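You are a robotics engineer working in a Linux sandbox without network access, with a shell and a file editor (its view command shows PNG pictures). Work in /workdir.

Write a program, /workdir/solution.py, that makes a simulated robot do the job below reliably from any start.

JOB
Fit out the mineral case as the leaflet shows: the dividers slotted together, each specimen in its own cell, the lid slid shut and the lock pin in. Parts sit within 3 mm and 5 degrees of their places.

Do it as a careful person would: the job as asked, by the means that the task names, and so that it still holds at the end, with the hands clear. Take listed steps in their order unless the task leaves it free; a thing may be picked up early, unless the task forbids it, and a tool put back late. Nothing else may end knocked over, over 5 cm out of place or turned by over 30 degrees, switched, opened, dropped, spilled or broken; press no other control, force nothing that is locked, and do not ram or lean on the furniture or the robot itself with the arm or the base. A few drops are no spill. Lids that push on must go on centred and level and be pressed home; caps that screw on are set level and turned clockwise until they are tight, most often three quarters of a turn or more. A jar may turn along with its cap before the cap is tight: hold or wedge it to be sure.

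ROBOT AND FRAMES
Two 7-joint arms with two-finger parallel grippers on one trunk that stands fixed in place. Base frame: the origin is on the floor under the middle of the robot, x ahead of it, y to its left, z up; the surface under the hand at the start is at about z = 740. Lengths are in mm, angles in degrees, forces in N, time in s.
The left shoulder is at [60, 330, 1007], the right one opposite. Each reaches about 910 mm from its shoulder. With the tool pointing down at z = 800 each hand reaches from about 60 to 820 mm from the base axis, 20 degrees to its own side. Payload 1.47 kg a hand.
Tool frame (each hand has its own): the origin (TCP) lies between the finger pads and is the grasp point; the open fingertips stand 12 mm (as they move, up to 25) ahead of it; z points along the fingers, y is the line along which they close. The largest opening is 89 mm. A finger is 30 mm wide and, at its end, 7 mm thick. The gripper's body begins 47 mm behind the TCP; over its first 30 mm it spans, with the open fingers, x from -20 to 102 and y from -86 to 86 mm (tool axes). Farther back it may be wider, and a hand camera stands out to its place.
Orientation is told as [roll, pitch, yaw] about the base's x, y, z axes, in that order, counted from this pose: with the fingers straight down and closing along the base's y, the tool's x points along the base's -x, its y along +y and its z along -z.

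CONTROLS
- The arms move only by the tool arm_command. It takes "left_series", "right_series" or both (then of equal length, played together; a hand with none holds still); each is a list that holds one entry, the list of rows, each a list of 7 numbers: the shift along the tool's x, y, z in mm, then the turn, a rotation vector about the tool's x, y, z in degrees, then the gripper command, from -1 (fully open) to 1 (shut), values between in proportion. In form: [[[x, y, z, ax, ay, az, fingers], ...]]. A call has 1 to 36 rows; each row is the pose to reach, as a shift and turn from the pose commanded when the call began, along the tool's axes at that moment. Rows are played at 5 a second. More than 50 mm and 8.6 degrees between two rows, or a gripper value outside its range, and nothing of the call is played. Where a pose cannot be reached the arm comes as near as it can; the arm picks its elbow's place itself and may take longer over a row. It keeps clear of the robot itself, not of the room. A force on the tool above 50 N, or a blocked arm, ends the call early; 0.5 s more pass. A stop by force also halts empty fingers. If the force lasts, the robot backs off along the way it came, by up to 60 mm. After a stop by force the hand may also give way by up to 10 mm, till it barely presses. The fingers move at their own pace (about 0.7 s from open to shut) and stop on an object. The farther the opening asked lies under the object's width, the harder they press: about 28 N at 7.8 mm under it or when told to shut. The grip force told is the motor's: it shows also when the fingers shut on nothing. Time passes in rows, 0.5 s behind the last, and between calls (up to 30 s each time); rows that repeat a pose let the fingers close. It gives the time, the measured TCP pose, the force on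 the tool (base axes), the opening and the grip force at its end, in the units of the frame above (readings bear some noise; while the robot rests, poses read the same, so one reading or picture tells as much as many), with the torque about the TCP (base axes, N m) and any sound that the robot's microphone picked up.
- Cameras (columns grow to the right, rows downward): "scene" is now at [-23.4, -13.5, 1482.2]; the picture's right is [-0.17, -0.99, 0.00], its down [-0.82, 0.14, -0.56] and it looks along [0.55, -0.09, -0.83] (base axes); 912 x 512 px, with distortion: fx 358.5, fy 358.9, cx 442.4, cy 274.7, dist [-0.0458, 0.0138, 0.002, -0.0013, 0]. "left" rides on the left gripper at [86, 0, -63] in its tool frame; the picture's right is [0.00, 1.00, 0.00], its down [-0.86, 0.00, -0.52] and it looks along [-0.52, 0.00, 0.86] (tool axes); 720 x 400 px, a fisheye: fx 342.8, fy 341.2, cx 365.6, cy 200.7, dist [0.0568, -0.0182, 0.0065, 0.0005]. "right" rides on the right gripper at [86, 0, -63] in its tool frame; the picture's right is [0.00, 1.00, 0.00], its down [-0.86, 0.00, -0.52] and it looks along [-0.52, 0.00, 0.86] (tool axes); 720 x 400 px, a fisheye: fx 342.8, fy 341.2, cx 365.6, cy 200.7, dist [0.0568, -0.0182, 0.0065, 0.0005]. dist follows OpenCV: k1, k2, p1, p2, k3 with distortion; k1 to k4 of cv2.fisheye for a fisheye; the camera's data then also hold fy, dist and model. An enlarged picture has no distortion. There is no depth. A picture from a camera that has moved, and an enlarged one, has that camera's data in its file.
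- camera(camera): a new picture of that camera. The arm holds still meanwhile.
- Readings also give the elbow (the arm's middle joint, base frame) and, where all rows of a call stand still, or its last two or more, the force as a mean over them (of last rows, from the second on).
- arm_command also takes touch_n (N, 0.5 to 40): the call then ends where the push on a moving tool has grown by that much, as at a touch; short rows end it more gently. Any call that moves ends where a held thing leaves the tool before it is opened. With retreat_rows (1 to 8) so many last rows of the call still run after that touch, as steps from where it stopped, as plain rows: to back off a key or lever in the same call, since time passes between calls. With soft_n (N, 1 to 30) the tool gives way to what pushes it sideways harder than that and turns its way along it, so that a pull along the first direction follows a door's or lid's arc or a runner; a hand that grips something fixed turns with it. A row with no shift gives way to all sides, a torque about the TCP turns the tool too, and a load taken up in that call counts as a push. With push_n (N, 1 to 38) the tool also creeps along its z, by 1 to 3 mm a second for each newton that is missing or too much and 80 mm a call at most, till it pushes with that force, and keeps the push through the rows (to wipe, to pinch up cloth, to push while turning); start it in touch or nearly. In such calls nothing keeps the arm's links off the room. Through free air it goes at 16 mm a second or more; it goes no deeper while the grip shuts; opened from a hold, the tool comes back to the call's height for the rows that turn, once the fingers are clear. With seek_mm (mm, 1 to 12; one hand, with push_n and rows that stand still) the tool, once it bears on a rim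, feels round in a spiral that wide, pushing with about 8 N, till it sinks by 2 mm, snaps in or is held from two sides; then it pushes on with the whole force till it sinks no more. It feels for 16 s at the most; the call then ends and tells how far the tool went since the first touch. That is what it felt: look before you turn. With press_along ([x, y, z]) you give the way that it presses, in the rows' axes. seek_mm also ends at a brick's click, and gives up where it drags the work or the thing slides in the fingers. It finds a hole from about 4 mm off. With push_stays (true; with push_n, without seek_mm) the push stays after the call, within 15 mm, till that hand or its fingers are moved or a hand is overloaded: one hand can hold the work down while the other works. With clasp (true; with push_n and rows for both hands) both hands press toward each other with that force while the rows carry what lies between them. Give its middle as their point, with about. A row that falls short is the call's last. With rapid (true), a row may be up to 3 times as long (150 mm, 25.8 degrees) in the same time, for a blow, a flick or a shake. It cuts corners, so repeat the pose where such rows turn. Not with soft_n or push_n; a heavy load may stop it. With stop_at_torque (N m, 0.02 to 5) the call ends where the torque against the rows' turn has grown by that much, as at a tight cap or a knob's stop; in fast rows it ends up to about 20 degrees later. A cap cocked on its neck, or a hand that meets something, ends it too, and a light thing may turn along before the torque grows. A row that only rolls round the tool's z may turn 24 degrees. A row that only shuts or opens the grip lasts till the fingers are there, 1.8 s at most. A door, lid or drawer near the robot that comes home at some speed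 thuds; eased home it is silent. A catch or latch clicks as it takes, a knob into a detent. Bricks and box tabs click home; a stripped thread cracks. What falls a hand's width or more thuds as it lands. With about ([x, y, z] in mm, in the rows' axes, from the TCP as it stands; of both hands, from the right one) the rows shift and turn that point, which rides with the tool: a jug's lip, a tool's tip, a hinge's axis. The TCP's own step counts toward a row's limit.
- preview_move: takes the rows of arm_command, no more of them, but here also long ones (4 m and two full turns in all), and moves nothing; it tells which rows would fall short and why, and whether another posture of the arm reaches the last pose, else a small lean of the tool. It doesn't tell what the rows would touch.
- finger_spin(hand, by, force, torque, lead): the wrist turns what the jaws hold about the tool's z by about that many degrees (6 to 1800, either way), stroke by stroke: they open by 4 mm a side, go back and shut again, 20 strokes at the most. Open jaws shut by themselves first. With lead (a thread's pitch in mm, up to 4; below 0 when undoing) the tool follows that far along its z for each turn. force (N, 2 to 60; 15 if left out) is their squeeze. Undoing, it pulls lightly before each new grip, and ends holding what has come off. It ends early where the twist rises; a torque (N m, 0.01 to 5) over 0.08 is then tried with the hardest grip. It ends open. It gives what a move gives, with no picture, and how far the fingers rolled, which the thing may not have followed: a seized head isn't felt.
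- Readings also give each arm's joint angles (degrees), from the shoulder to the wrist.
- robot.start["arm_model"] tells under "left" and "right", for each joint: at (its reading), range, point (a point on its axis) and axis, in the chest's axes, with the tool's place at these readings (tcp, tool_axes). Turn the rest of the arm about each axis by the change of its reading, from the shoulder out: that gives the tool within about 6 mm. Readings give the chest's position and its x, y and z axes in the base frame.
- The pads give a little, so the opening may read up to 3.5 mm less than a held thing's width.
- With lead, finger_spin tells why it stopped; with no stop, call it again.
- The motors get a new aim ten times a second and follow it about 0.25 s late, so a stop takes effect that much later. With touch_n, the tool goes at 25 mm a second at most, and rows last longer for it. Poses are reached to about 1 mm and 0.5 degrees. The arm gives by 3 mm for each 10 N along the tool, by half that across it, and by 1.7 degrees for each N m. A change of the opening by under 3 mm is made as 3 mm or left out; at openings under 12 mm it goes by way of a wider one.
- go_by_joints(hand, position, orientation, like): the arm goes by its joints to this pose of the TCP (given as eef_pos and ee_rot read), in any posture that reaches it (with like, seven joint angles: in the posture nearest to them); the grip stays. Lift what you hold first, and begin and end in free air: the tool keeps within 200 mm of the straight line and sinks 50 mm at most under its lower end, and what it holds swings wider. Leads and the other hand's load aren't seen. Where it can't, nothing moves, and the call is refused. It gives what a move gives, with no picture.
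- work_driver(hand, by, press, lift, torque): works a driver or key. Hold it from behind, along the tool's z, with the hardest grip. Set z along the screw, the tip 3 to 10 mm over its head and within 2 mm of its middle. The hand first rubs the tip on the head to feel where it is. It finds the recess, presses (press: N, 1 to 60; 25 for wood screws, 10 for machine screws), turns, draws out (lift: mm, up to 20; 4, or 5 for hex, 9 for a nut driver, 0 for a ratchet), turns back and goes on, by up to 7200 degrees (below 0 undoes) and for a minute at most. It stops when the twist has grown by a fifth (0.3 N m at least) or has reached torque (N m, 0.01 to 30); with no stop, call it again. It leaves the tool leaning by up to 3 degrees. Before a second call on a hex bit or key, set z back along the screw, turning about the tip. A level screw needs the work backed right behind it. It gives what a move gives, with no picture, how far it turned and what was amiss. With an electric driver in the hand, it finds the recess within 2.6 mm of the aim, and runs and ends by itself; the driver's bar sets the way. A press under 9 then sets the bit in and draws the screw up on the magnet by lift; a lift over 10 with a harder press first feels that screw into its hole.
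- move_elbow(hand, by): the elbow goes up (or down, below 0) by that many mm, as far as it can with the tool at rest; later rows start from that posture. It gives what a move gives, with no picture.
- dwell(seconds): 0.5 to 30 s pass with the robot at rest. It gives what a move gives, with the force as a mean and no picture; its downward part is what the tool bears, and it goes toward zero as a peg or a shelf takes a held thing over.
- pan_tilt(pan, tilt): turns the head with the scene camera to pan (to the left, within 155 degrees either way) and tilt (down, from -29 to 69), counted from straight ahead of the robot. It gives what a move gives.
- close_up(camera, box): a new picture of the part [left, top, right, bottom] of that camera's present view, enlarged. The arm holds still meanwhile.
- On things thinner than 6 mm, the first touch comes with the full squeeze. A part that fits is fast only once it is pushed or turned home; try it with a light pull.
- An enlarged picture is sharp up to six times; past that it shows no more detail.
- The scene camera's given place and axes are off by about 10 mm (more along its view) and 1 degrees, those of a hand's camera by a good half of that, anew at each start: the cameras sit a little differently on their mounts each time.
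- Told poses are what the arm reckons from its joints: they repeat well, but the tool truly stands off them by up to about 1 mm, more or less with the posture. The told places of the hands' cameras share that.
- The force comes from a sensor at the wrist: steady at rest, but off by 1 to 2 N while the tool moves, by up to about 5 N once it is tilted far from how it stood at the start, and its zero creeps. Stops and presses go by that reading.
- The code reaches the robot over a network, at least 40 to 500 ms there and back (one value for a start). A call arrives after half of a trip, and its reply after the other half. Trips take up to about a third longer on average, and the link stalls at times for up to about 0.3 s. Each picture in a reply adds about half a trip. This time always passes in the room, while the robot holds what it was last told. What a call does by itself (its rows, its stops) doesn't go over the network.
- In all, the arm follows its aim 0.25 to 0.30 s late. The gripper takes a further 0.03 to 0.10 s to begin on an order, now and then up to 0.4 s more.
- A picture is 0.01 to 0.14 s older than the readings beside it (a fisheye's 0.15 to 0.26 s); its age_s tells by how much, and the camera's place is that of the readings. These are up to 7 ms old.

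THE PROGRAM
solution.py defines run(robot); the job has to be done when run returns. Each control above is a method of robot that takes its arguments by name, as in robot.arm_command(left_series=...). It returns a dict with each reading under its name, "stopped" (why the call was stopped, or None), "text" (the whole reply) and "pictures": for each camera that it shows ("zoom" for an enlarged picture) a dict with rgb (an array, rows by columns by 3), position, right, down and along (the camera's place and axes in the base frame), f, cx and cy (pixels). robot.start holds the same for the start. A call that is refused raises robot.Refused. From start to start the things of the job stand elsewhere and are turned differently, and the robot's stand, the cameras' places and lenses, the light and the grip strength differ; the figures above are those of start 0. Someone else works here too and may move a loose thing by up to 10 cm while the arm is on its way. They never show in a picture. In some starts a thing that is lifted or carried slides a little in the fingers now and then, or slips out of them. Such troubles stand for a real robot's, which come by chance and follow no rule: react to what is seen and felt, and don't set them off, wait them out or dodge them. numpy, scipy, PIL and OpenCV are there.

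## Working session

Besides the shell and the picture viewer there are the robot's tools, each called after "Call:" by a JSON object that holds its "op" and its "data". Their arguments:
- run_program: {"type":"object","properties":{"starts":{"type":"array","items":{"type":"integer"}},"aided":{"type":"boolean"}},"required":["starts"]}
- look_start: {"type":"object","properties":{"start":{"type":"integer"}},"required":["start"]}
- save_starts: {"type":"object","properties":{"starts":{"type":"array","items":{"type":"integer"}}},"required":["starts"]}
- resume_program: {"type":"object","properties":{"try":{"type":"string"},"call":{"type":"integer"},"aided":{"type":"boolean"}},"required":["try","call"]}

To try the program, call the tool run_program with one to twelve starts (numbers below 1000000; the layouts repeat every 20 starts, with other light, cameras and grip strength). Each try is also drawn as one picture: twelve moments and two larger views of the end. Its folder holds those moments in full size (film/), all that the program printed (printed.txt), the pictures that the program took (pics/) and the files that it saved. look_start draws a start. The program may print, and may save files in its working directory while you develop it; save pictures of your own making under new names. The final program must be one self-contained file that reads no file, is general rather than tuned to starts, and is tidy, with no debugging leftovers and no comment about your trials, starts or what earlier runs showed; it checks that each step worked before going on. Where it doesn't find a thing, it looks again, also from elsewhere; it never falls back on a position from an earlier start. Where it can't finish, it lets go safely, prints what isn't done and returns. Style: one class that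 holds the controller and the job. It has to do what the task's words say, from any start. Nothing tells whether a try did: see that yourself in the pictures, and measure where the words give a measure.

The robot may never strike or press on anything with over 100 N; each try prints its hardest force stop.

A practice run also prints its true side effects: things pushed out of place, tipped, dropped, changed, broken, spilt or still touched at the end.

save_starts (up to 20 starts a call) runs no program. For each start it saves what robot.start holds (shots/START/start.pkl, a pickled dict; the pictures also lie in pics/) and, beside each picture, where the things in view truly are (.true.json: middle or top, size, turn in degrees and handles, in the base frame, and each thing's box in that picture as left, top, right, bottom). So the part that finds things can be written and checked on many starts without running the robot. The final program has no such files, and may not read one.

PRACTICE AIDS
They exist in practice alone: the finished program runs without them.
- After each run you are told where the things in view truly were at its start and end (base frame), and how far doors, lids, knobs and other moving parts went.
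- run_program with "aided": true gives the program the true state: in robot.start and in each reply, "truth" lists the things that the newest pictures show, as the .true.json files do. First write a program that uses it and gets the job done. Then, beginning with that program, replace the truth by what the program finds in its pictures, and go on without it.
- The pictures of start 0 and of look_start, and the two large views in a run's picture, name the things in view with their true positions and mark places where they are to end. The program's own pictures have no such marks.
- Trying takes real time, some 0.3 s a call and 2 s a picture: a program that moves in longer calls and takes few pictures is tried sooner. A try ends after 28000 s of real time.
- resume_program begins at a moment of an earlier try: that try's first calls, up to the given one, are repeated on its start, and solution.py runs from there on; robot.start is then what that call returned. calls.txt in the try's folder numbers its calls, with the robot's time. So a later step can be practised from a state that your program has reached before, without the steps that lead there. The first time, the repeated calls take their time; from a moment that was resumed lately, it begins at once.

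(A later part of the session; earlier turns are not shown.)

View /workdir/pics/m0.png

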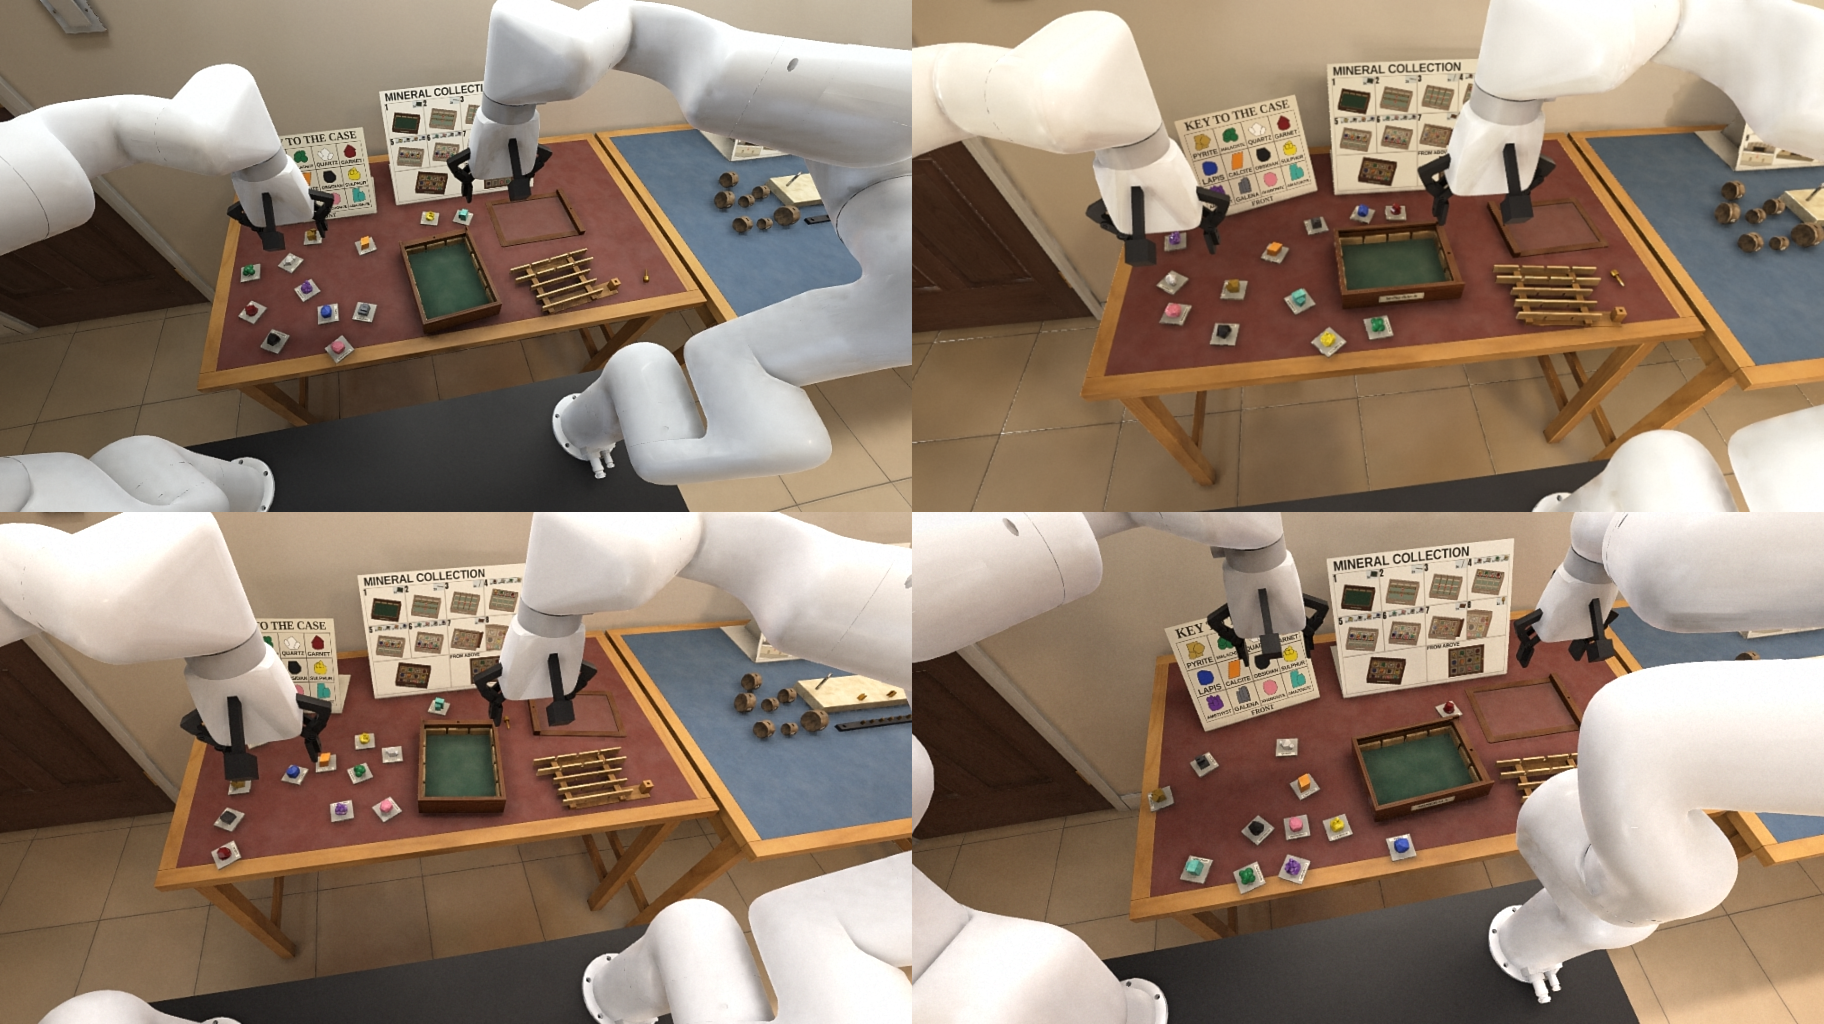

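View /workdir/pics/m4.png

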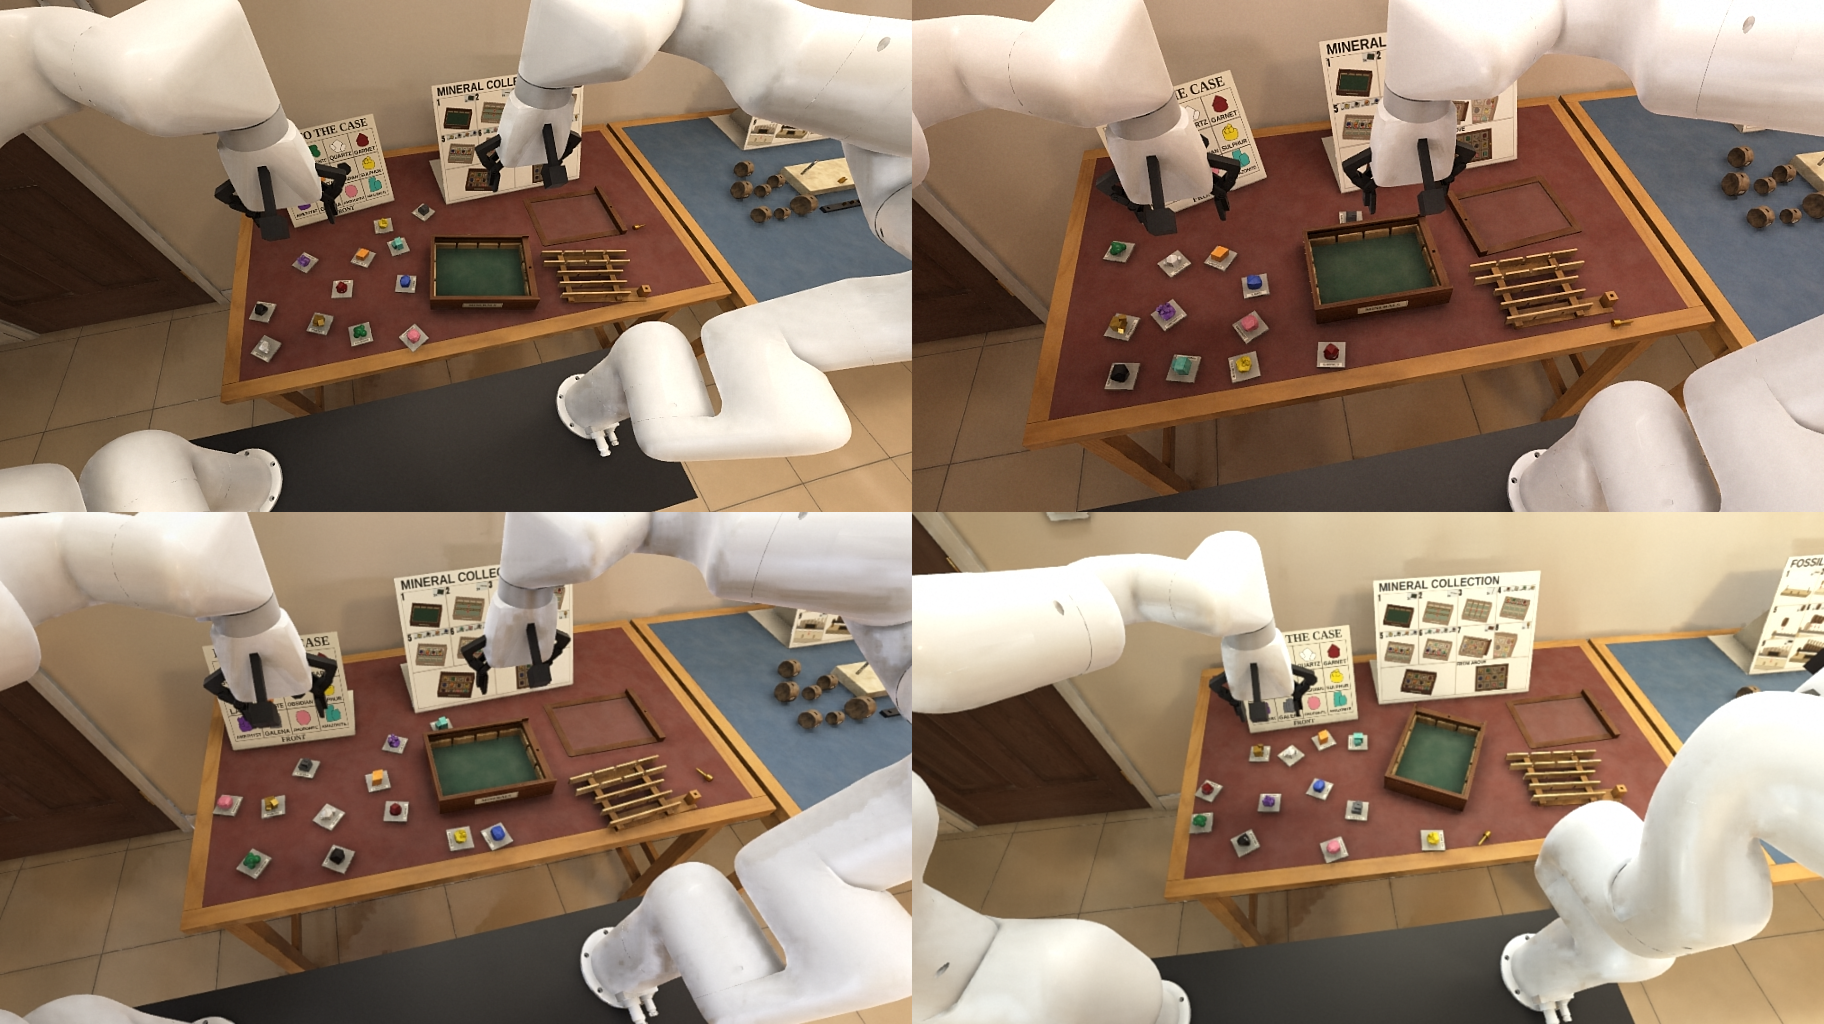

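View /workdir/pics/m8.png

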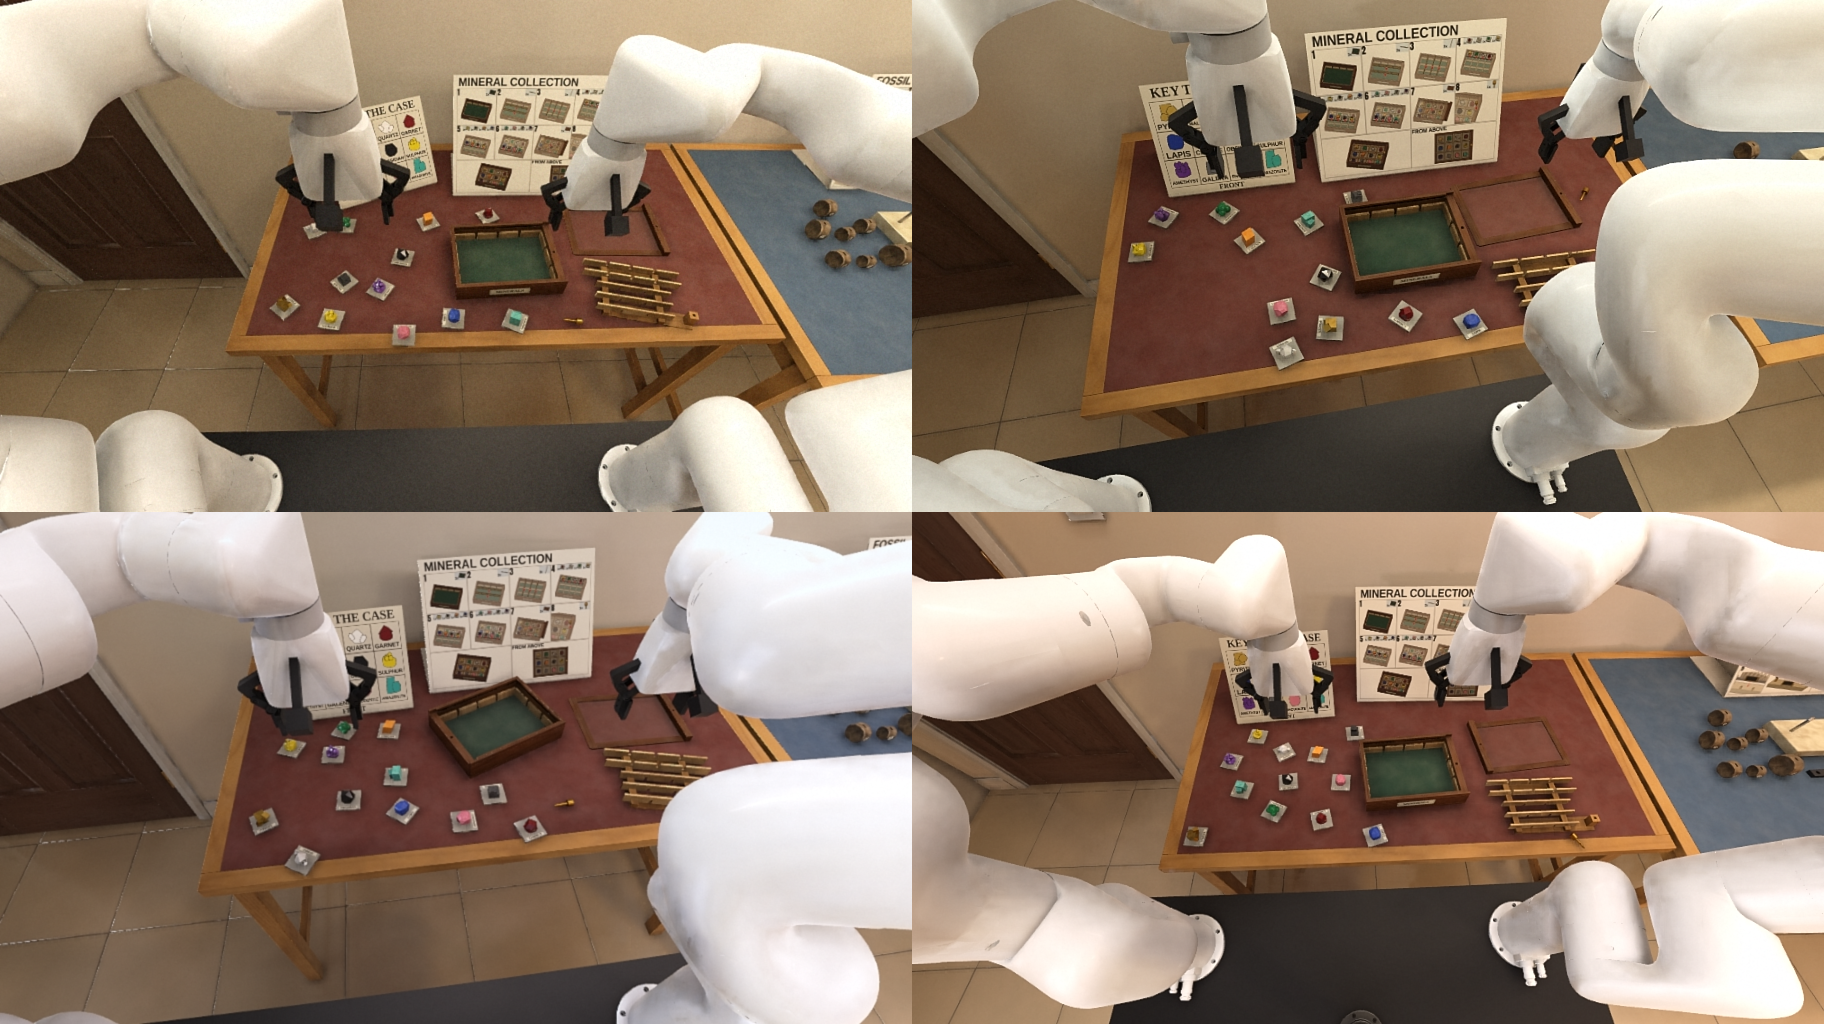

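View /workdir/pics/m12.png

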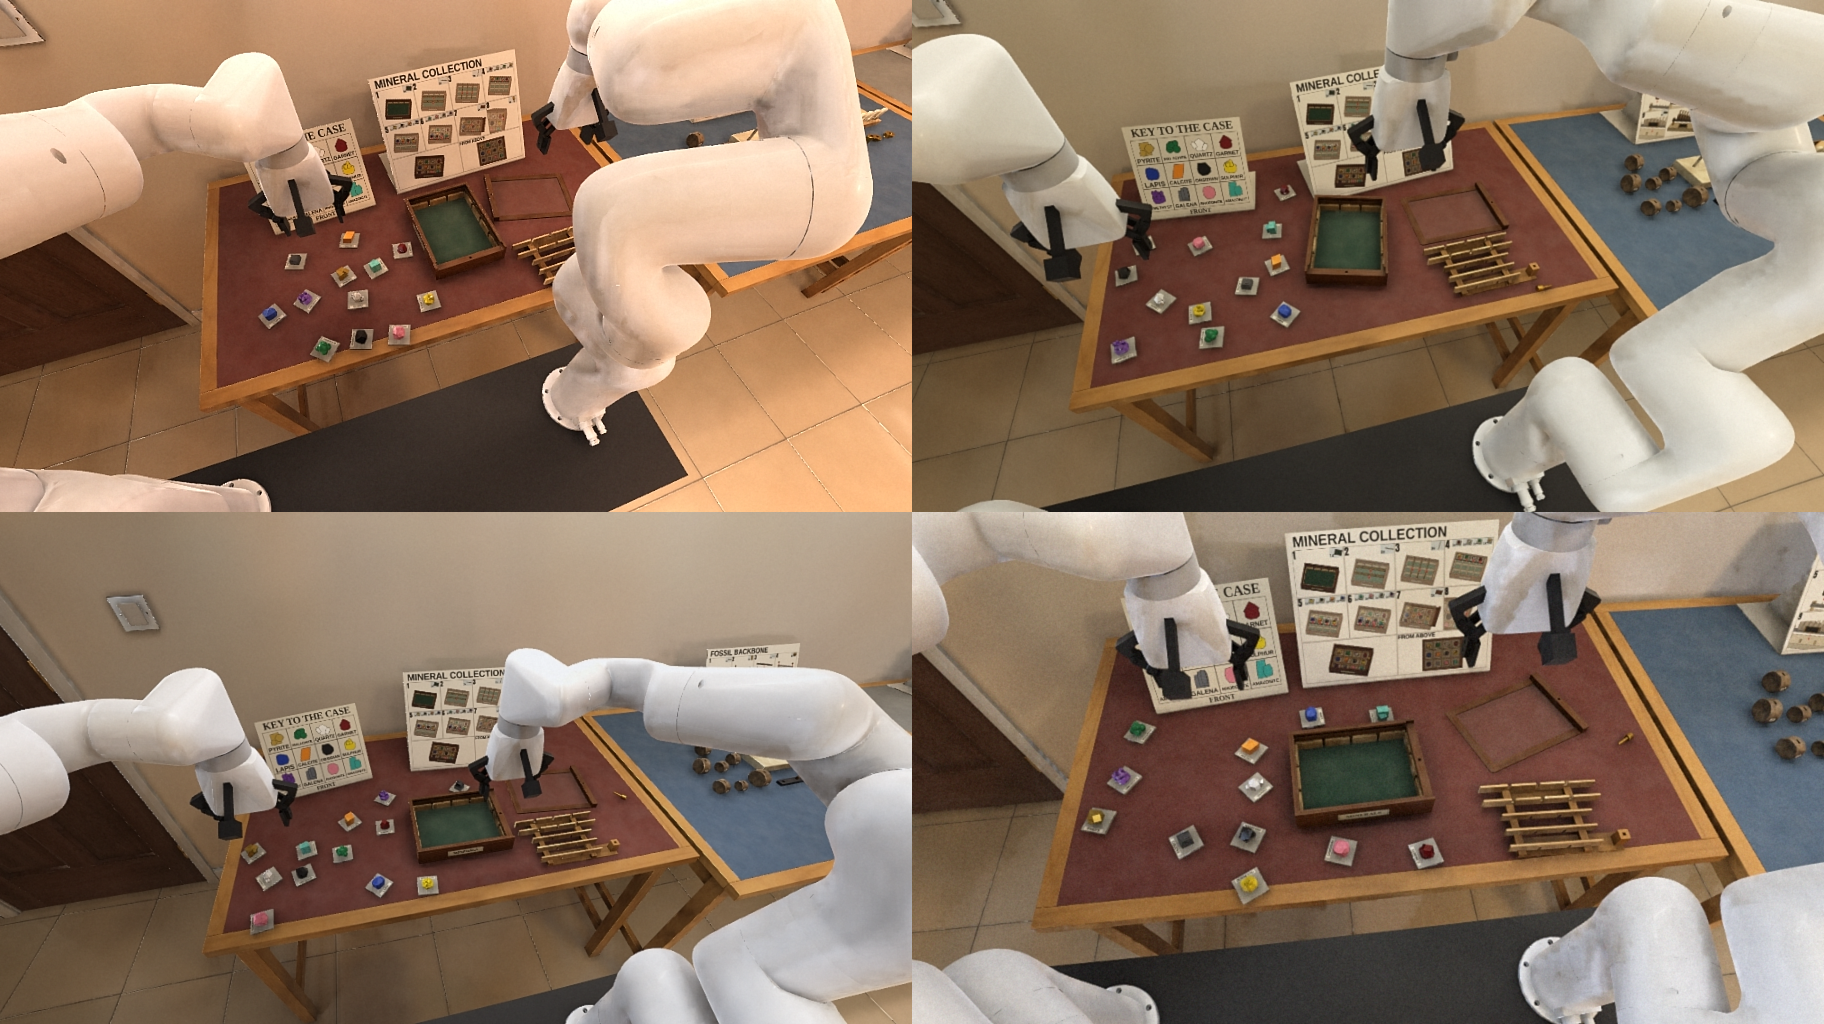

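View /workdir/pics/m16.png

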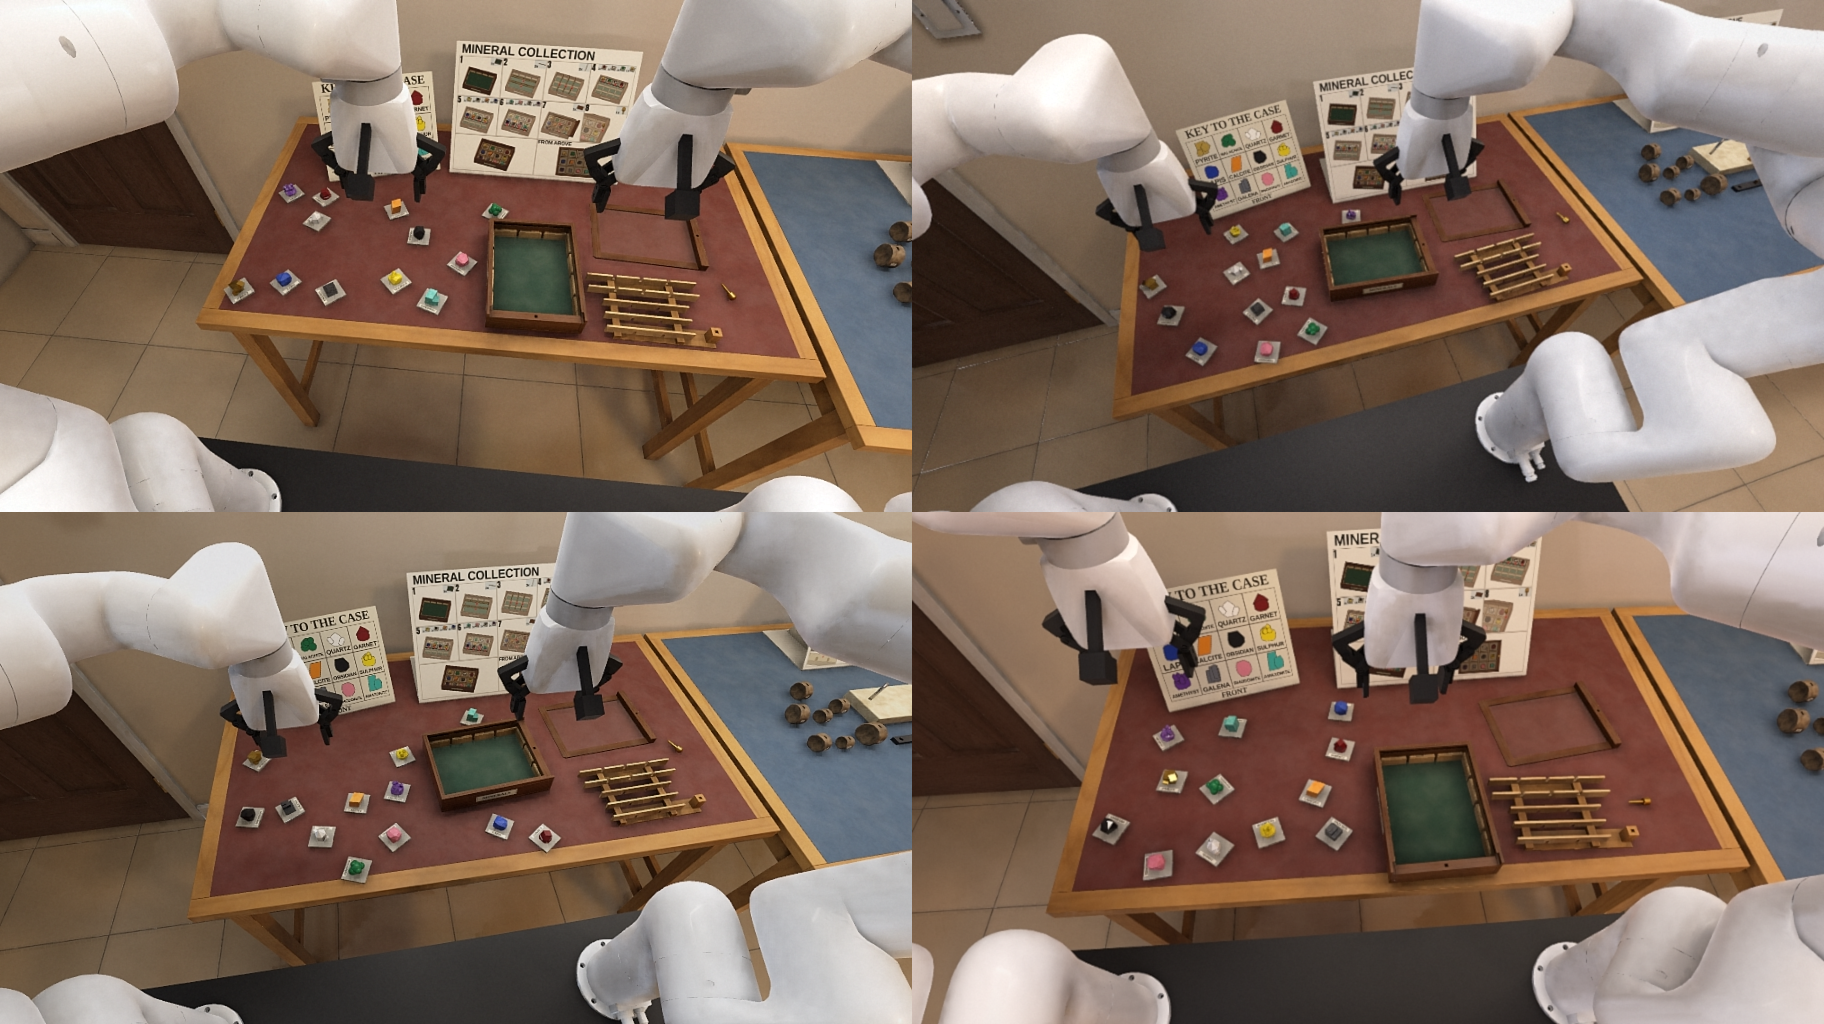

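```bash
cd /workdir; cat > solution.py <<'E'
import numpy as np
def run(robot):
    for box in ([410,20,610,200],[410,50,520,130],[500,40,610,120],[410,90,520,150],[500,85,610,150],[420,130,520,190],[510,125,600,185],[250,100,420,230],[430,195,590,320],[550,150,700,240]):
        r=robot.close_up(camera='scene',box=box)
        print({k:(v if k!='rgb' else v.shape) for k,v in r['pictures']['zoom'].items()})
    print(r['text'])
    print(r.keys())
    r=robot.arm_command(right_series=[[[0,0,5,0,0,0,-1]]])
    print(r['text']); print(r.keys(), r['pictures'].keys())
    r=robot.preview_move(right_series=[[[0,0,5,0,0,0,-1],[-500,0,5,0,0,0,-1]]])
    print(r)
    r=robot.dwell(seconds=1)
    print(r)
    print([m for m in dir(robot) if not m.startswith('__')])
E
```

```text
(no output)
```

Call:
{"op": "run_program", "data": {"starts": [3], "aided": true}}

```text
start 3: the program ran to its end; ended at 5 s after 13 calls; force stops 0; side effects: none; picture: runs/003_start3/film.png
truly, at the start (base frame, mm): mineral case middle [434.0, -239.0, 765.0], turned -85.0 degrees; short divider middle [286.0, -504.0, 757.0], turned -94.0 degrees; short divider middle [315.0, -506.0, 757.0], turned -94.0 degrees; short divider middle [345.0, -508.0, 757.0], turned -94.0 degrees; long divider middle [375.0, -510.0, 757.0], turned -94.0 degrees; long divider middle [405.0, -512.0, 757.0], turned -94.0 degrees; pyrite specimen middle [467.0, 301.0, 755.0], turned -165.0 degrees; malachite specimen middle [263.0, 127.0, 755.0], turned 16.0 degrees; quartz specimen middle [550.0, 30.0, 755.0], turned -98.0 degrees; garnet specimen middle [586.0, -355.0, 753.0], turned -75.0 degrees; lapis specimen middle [270.0, -162.0, 754.0], turned 93.0 degrees; calcite specimen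 middle [440.0, 2.0, 753.0], turned -67.0 degrees; obsidian specimen middle [357.0, 105.0, 755.0], turned -49.0 degrees; sulphur specimen middle [334.0, -50.0, 755.0], turned -81.0 degrees; amethyst specimen middle [264.0, 43.0, 755.0], turned -28.0 degrees; galena specimen middle [538.0, 211.0, 754.0], turned 28.0 degrees
truly, at the end (base frame, mm): mineral case middle [434.0, -239.0, 765.0], turned -85.0 degrees; short divider middle [286.0, -504.0, 757.0], turned -94.0 degrees; short divider middle [315.0, -506.0, 757.0], turned -94.0 degrees; short divider middle [345.0, -508.0, 757.0], turned -94.0 degrees; long divider middle [375.0, -510.0, 757.0], turned -94.0 degrees; long divider middle [405.0, -512.0, 757.0], turned -94.0 degrees; pyrite specimen middle [467.0, 301.0, 755.0], turned -165.0 degrees; malachite specimen middle [263.0, 127.0, 755.0], turned 16.0 degrees; quartz specimen middle [550.0, 30.0, 755.0], turned -98.0 degrees; garnet specimen middle [586.0, -355.0, 753.0], turned -75.0 degrees; lapis specimen middle [270.0, -162.0, 754.0], turned 93.0 degrees; calcite specimen middle [440.0, 2.0, 753.0], turned -67.0 degrees; obsidian specimen middle [357.0, 105.0, 755.0], turned -49.0 degrees; sulphur specimen middle [334.0, -50.0, 755.0], turned -81.0 degrees; amethyst specimen middle [264.0, 43.0, 755.0], turned -28.0 degrees; galena specimen middle [538.0, 211.0, 754.0], turned 28.0 degrees
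0, -0.0, 1006.9], 'chest axes': [[1.0, 0.0, 0.0], [0.0, 1.0, 0.0], [0.0, 0.0, 1.0]], 'head pan, tilt': [-10.9, 58.7], 'truth': [{'name': 'mineral case', 'centre': [434.0, -239.0, 765.0], 'size': [245.0, 184.0, 51.0], 'yaw': -85.0, 'tilt': 0, 'foot_top_z': [740.0, 791.0]}, {'name': 'short divider', 'centre': [286.0, -504.0, 757.0], 'size': [164.0, 4.0, 20.0], 'yaw': -94.0, 'tilt': 0, 'foot_top_z': [747.0, 767.0]}, {'name': 'short divider', 'centre': [315.0, -506.0, 757.0], 'size': [164.0, 4.0, 20.0], 'yaw': -94.0, 'tilt': 0, 'foot_top_z': [747.0, 767.0]}, {'name': 'short divider', 'centre': [345.0, -508.0, 757.0], 'size': [164.0, 4.0, 20.0], 'yaw': -94.0, 'tilt': 0, 'foot_top_z': [747.0, 767.0]}, {'name': 'long divider', 'centre': [375.0, -510.0, 757.0], 'size': [218.0, 4.0, 20.0], 'yaw': -94.0, 'tilt': 0, 'foot_top_z': [747.0, 767.0]}, {'name': 'long divider', 'centre': [405.0, -512.0, 757.0], 'size': [218.0, 4.0, 20.0], 'yaw': -94.0, 'tilt': 0, 'foot_top_z': [747.0, 767.0]}, {'name': 'pyrite specimen', 'centre': [467.0, 301.0, 755.0], 'size': [47.0, 47.0, 30.0], 'yaw': -165.0, 'tilt': 0, 'foot_top_z': [740.0, 770.0]}, {'name': 'malachite specimen', 'centre': [263.0, 127.0, 755.0], 'size': [47.0, 47.0, 29.0], 'yaw': 16.0, 'tilt': 0, 'foot_top_z': [740.0, 769.0]}, {'name': 'quartz specimen', 'centre': [550.0, 30.0, 755.0], 'size': [47.0, 47.0, 31.0], 'yaw': -98.0, 'tilt': 0, 'foot_top_z': [740.0, 771.0]}, {'name': 'garnet specimen', 'centre': [586.0, -355.0, 753.0], 'size': [47.0, 47.0, 27.0], 'yaw': -75.0, 'tilt': 0, 'foot_top_z': [740.0, 767.0]}, {'name': 'lapis specimen', 'centre': [270.0, -162.0, 754.0], 'size': [47.0, 47.0, 28.0], 'yaw': 93.0, 'tilt': 0, 'foot_top_z': [740.0, 768.0]}, {'name': 'calcite specimen', 'centre': [440.0, 2.0, 753.0], 'size': [47.0, 47.0, 26.0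], 'yaw': -67.0, 'tilt': 0, 'foot_top_z': [740.0, 766.0]}, {'name': 'obsidian specimen', 'centre': [357.0, 105.0, 755.0], 'size': [47.0, 47.0, 30.0], 'yaw': -49.0, 'tilt': 0, 'foot_top_z': [740.0, 770.0]}, {'name': 'sulphur specimen', 'centre': [334.0, -50.0, 755.0], 'size': [47.0, 47.0, 30.0], 'yaw': -81.0, 'tilt': 0, 'foot_top_z': [740.0, 770.0]}, {'name': 'amethyst specimen', 'centre': [264.0, 43.0, 755.0], 'size': [47.0, 47.0, 29.0], 'yaw': -28.0, 'tilt': 0, 'foot_top_z': [740.0, 769.0]}, {'name': 'galena specimen', 'centre': [538.0, 211.0, 754.0], 'size': [47.0, 47.0, 29.0], 'yaw': 28.0, 'tilt': 0, 'foot_top_z': [740.0, 769.0]}], 'pictures': {}}
['Refused', '_answer', '_n', 'start']
```

```bash
cd /workdir; ls runs/003_start3 runs/003_start3/*/; cut -c1-400 runs/003_start3/printed.txt | head -90; cat runs/003_start3/calls.txt | cut -c1-200
```

```text
runs/003_start3:
calls.txt
film
film.png
pics
printed.txt
solution.py

runs/003_start3/film/:
00_0s.png
01_0s.png
02_0s.png
03_0s.png
04_0s.png
05_0s.png
06_5s.png
07_5s.png
08_5s.png
09_5s.png
10_5s.png
11_5s.png

runs/003_start3/pics/:
000_left.json
000_left.png
000_right.json
000_right.png
000_scene.json
000_scene.png
001_zoom.json
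001_zoom.png
002_zoom.json
002_zoom.png
003_zoom.json
003_zoom.png
004_zoom.json
004_zoom.png
005_zoom.json
005_zoom.png
006_zoom.json
006_zoom.png
007_zoom.json
007_zoom.png
008_zoom.json
008_zoom.png
009_zoom.json
009_zoom.png
010_zoom.json
010_zoom.png
{'position': array([ -27.3,  -14.4, 1478.2]), 'right': array([-0.1888, -0.982 ,  0.    ]), 'down': array([-0.8387,  0.1613, -0.5202]), 'along': array([ 0.5109, -0.0982, -0.854 ]), 'f': 1141.6, 'cx': 263.9, 'cy': 719.7, 'age_s': 0.125, 'rgb': (514, 912, 3)}
{'position': array([ -27.3,  -14.4, 1478.2]), 'right': array([-0.1888, -0.982 ,  0.    ]), 'down': array([-0.8387,  0.1613, -0.5202]), 'along': array([ 0.5109, -0.0982, -0.854 ]), 'f': 2570.1, 'cx': 312.1, 'cy': 1416.1, 'age_s': 0.122, 'rgb': (514, 912, 3)}
{'position': array([ -27.3,  -14.4, 1478.2]), 'right': array([-0.1888, -0.982 ,  0.    ]), 'down': array([-0.8387,  0.1613, -0.5202]), 'along': array([ 0.5109, -0.0982, -0.854 ]), 'f': 2525.9, 'cx': -244.7, 'cy': 1464.1, 'age_s': 0.098, 'rgb': (514, 912, 3)}
{'position': array([ -27.3,  -14.4, 1478.2]), 'right': array([-0.1888, -0.982 ,  0.    ]), 'down': array([-0.8387,  0.1613, -0.5202]), 'along': array([ 0.5109, -0.0982, -0.854 ]), 'f': 3396.4, 'cx': 267.1, 'cy': 1535.8, 'age_s': 0.118, 'rgb': (514, 912, 3)}
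{'position': array([ -27.3,  -14.4, 1478.2]), 'right': array([-0.1888, -0.982 ,  0.    ]), 'down': array([-0.8387,  0.1613, -0.5202]), 'along': array([ 0.5109, -0.0982, -0.854 ]), 'f': 3139.7, 'cx': -411.2, 'cy': 1463.8, 'age_s': 0.127, 'rgb': (514, 912, 3)}
{'position': array([ -27.3,  -14.4, 1478.2]), 'right': array([-0.1888, -0.982 ,  0.    ]), 'down': array([-0.8387,  0.1613, -0.5202]), 'along': array([ 0.5109, -0.0982, -0.854 ]), 'f': 3489.1, 'cx': 220.8, 'cy': 1228.0, 'age_s': 0.114, 'rgb': (514, 912, 3)}
{'position': array([ -27.3,  -14.4, 1478.2]), 'right': array([-0.1888, -0.982 ,  0.    ]), 'down': array([-0.8387,  0.1613, -0.5202]), 'along': array([ 0.5109, -0.0982, -0.854 ]), 'f': 3443.1, 'cx': -490.5, 'cy': 1261.4, 'age_s': 0.123, 'rgb': (514, 912, 3)}
{'position': array([ -27.3,  -14.4, 1478.2]), 'right': array([-0.1888, -0.982 ,  0.    ]), 'down': array([-0.8387,  0.1613, -0.5202]), 'along': array([ 0.5109, -0.0982, -0.854 ]), 'f': 1599.8, 'cx': 876.0, 'cy': 686.0, 'age_s': 0.11, 'rgb': (514, 912, 3)}
{'position': array([ -27.3,  -14.4, 1478.2]), 'right': array([-0.1888, -0.982 ,  0.    ]), 'down': array([-0.8387,  0.1613, -0.5202]), 'along': array([ 0.5109, -0.0982, -0.854 ]), 'f': 1693.1, 'cx': 177.0, 'cy': 328.4, 'age_s': 0.119, 'rgb': (514, 912, 3)}
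{'position': array([ -27.3,  -14.4, 1478.2]), 'right': array([-0.1888, -0.982 ,  0.    ]), 'down': array([-0.8387,  0.1613, -0.5202]), 'along': array([ 0.5109, -0.0982, -0.854 ]), 'f': 2292.0, 'cx': -571.7, 'cy': 706.5, 'age_s': 0.105, 'rgb': (514, 912, 3)}
5.53 times; it has an f, cx and cy of its own
dict_keys(['stopped', 'text', '5.53 times; it has an f, cx and cy of its own', 'truth', 'pictures'])
clock: 3.2
left_eef_pos: [503.2, 5.8, 1047.0]
left_ee_rot: [0.0, 0.0, 0.0]
left_force: [0.1, 0.0, 0.0]
left_torque: [0.0, 0.02, 0.0]
left_finger_gap: 88.7
left_gripper_force: 0.1
left_joint angles: [18.1, 14.9, 21.4, 86.1, -5.5, 80.0, -140.1]
left_elbow: [171.1, 274.1, 1277.0]
right_eef_pos: [459.5, -446.8, 1003.1]
right_ee_rot: [0.0, 0.0, 0.0]
right_force: [0.3, -0.2, -0.2]
right_torque: [0.04, 0.04, 0.01]
right_finger_gap: 88.7
right_gripper_force: 0.1
right_joint angles: [-74.9, -19.7, 52.1, 122.6, 16.4, 70.6, 149.8]
right_elbow: [82.2, -253.0, 1294.0]
right joints allow a turn about the tool's z of: [60.0, -340.0]
chest position: [-0.0, -0.0, 1006.9]
chest axes: [[1.0, 0.0, 0.0], [0.0, 1.0, 0.0], [0.0, 0.0, 1.0]]
head pan, tilt: [-10.9, 58.7]
dict_keys(['stopped', 'text', 'clock', 'left_eef_pos', 'left_ee_rot', 'left_force', 'left_torque', 'left_finger_gap', 'left_gripper_force', 'left_joint angles', 'left_elbow', 'right_eef_pos', 'right_ee_rot', 'right_force', 'right_torque', 'right_finger_gap', 'right_gripper_force', 'right_joint angles', 'right_elbow', "right joints allow a turn about the tool's z of", 'chest position', 'chest axes'
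{'stopped': None, 'text': 'right hand would fall short: row 2 (row 2: the arm is stretched; short by 230.0 mm and 0.0 degrees; no clear posture reaches the last pose from here)', 'right hand would fall short': 'row 2 (row 2: the arm is stretched; short by 230.0 mm and 0.0 degrees; no clear posture reaches the last pose from here)', 'truth': [{'name': 'mineral case', 'centre': [434.0, -239.0, 765.0
{'stopped': None, 'text': 'clock: 5.0\nleft_eef_pos: [503.2, 5.9, 1047.0]\nleft_ee_rot: [0.0, 0.0, 0.0]\nleft_force: [-0.1, 0.1, 0.0]\nleft_mean force: [0.02, 0.01, 0.01]\nleft_torque: [0.0, -0.01, 0.0]\nleft_finger_gap: 88.7\nleft_gripper_force: 0.0\nleft_joint angles: [18.1, 14.9, 21.4, 86.1, -5.5, 80.0, -140.1]\nleft_elbow: [171.1, 274.1, 1277.0]\nright_eef_pos: [459.6, -446.8, 1003.3]\nright_e
['Refused', '_answer', '_n', 'start']
1 0.1 s close_up
2 0.3 s close_up
3 0.5 s close_up
4 0.8 s close_up
5 1.0 s close_up
6 1.2 s close_up
7 1.4 s close_up
8 1.6 s close_up
9 2.0 s close_up
10 2.2 s close_up
11 3.2 s arm_command
12 3.4 s preview_move
13 5.0 s dwell
```

```bash
cd /workdir; python3 -c "
import cv2,numpy as np
p='runs/003_start3/pics/%03d_zoom.png'
I=lambda k:cv2.imread(p%k)
cv2.imwrite('pics/a.png',np.vstack([np.hstack([I(2),I(3)]),np.hstack([I(4),I(5)])]))
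cv2.imwrite('pics/b.png',np.vstack([np.hstack([I(6),I(7)]),np.hstack([I(9),I(10)])]))
"
```

```text
(no output)
```

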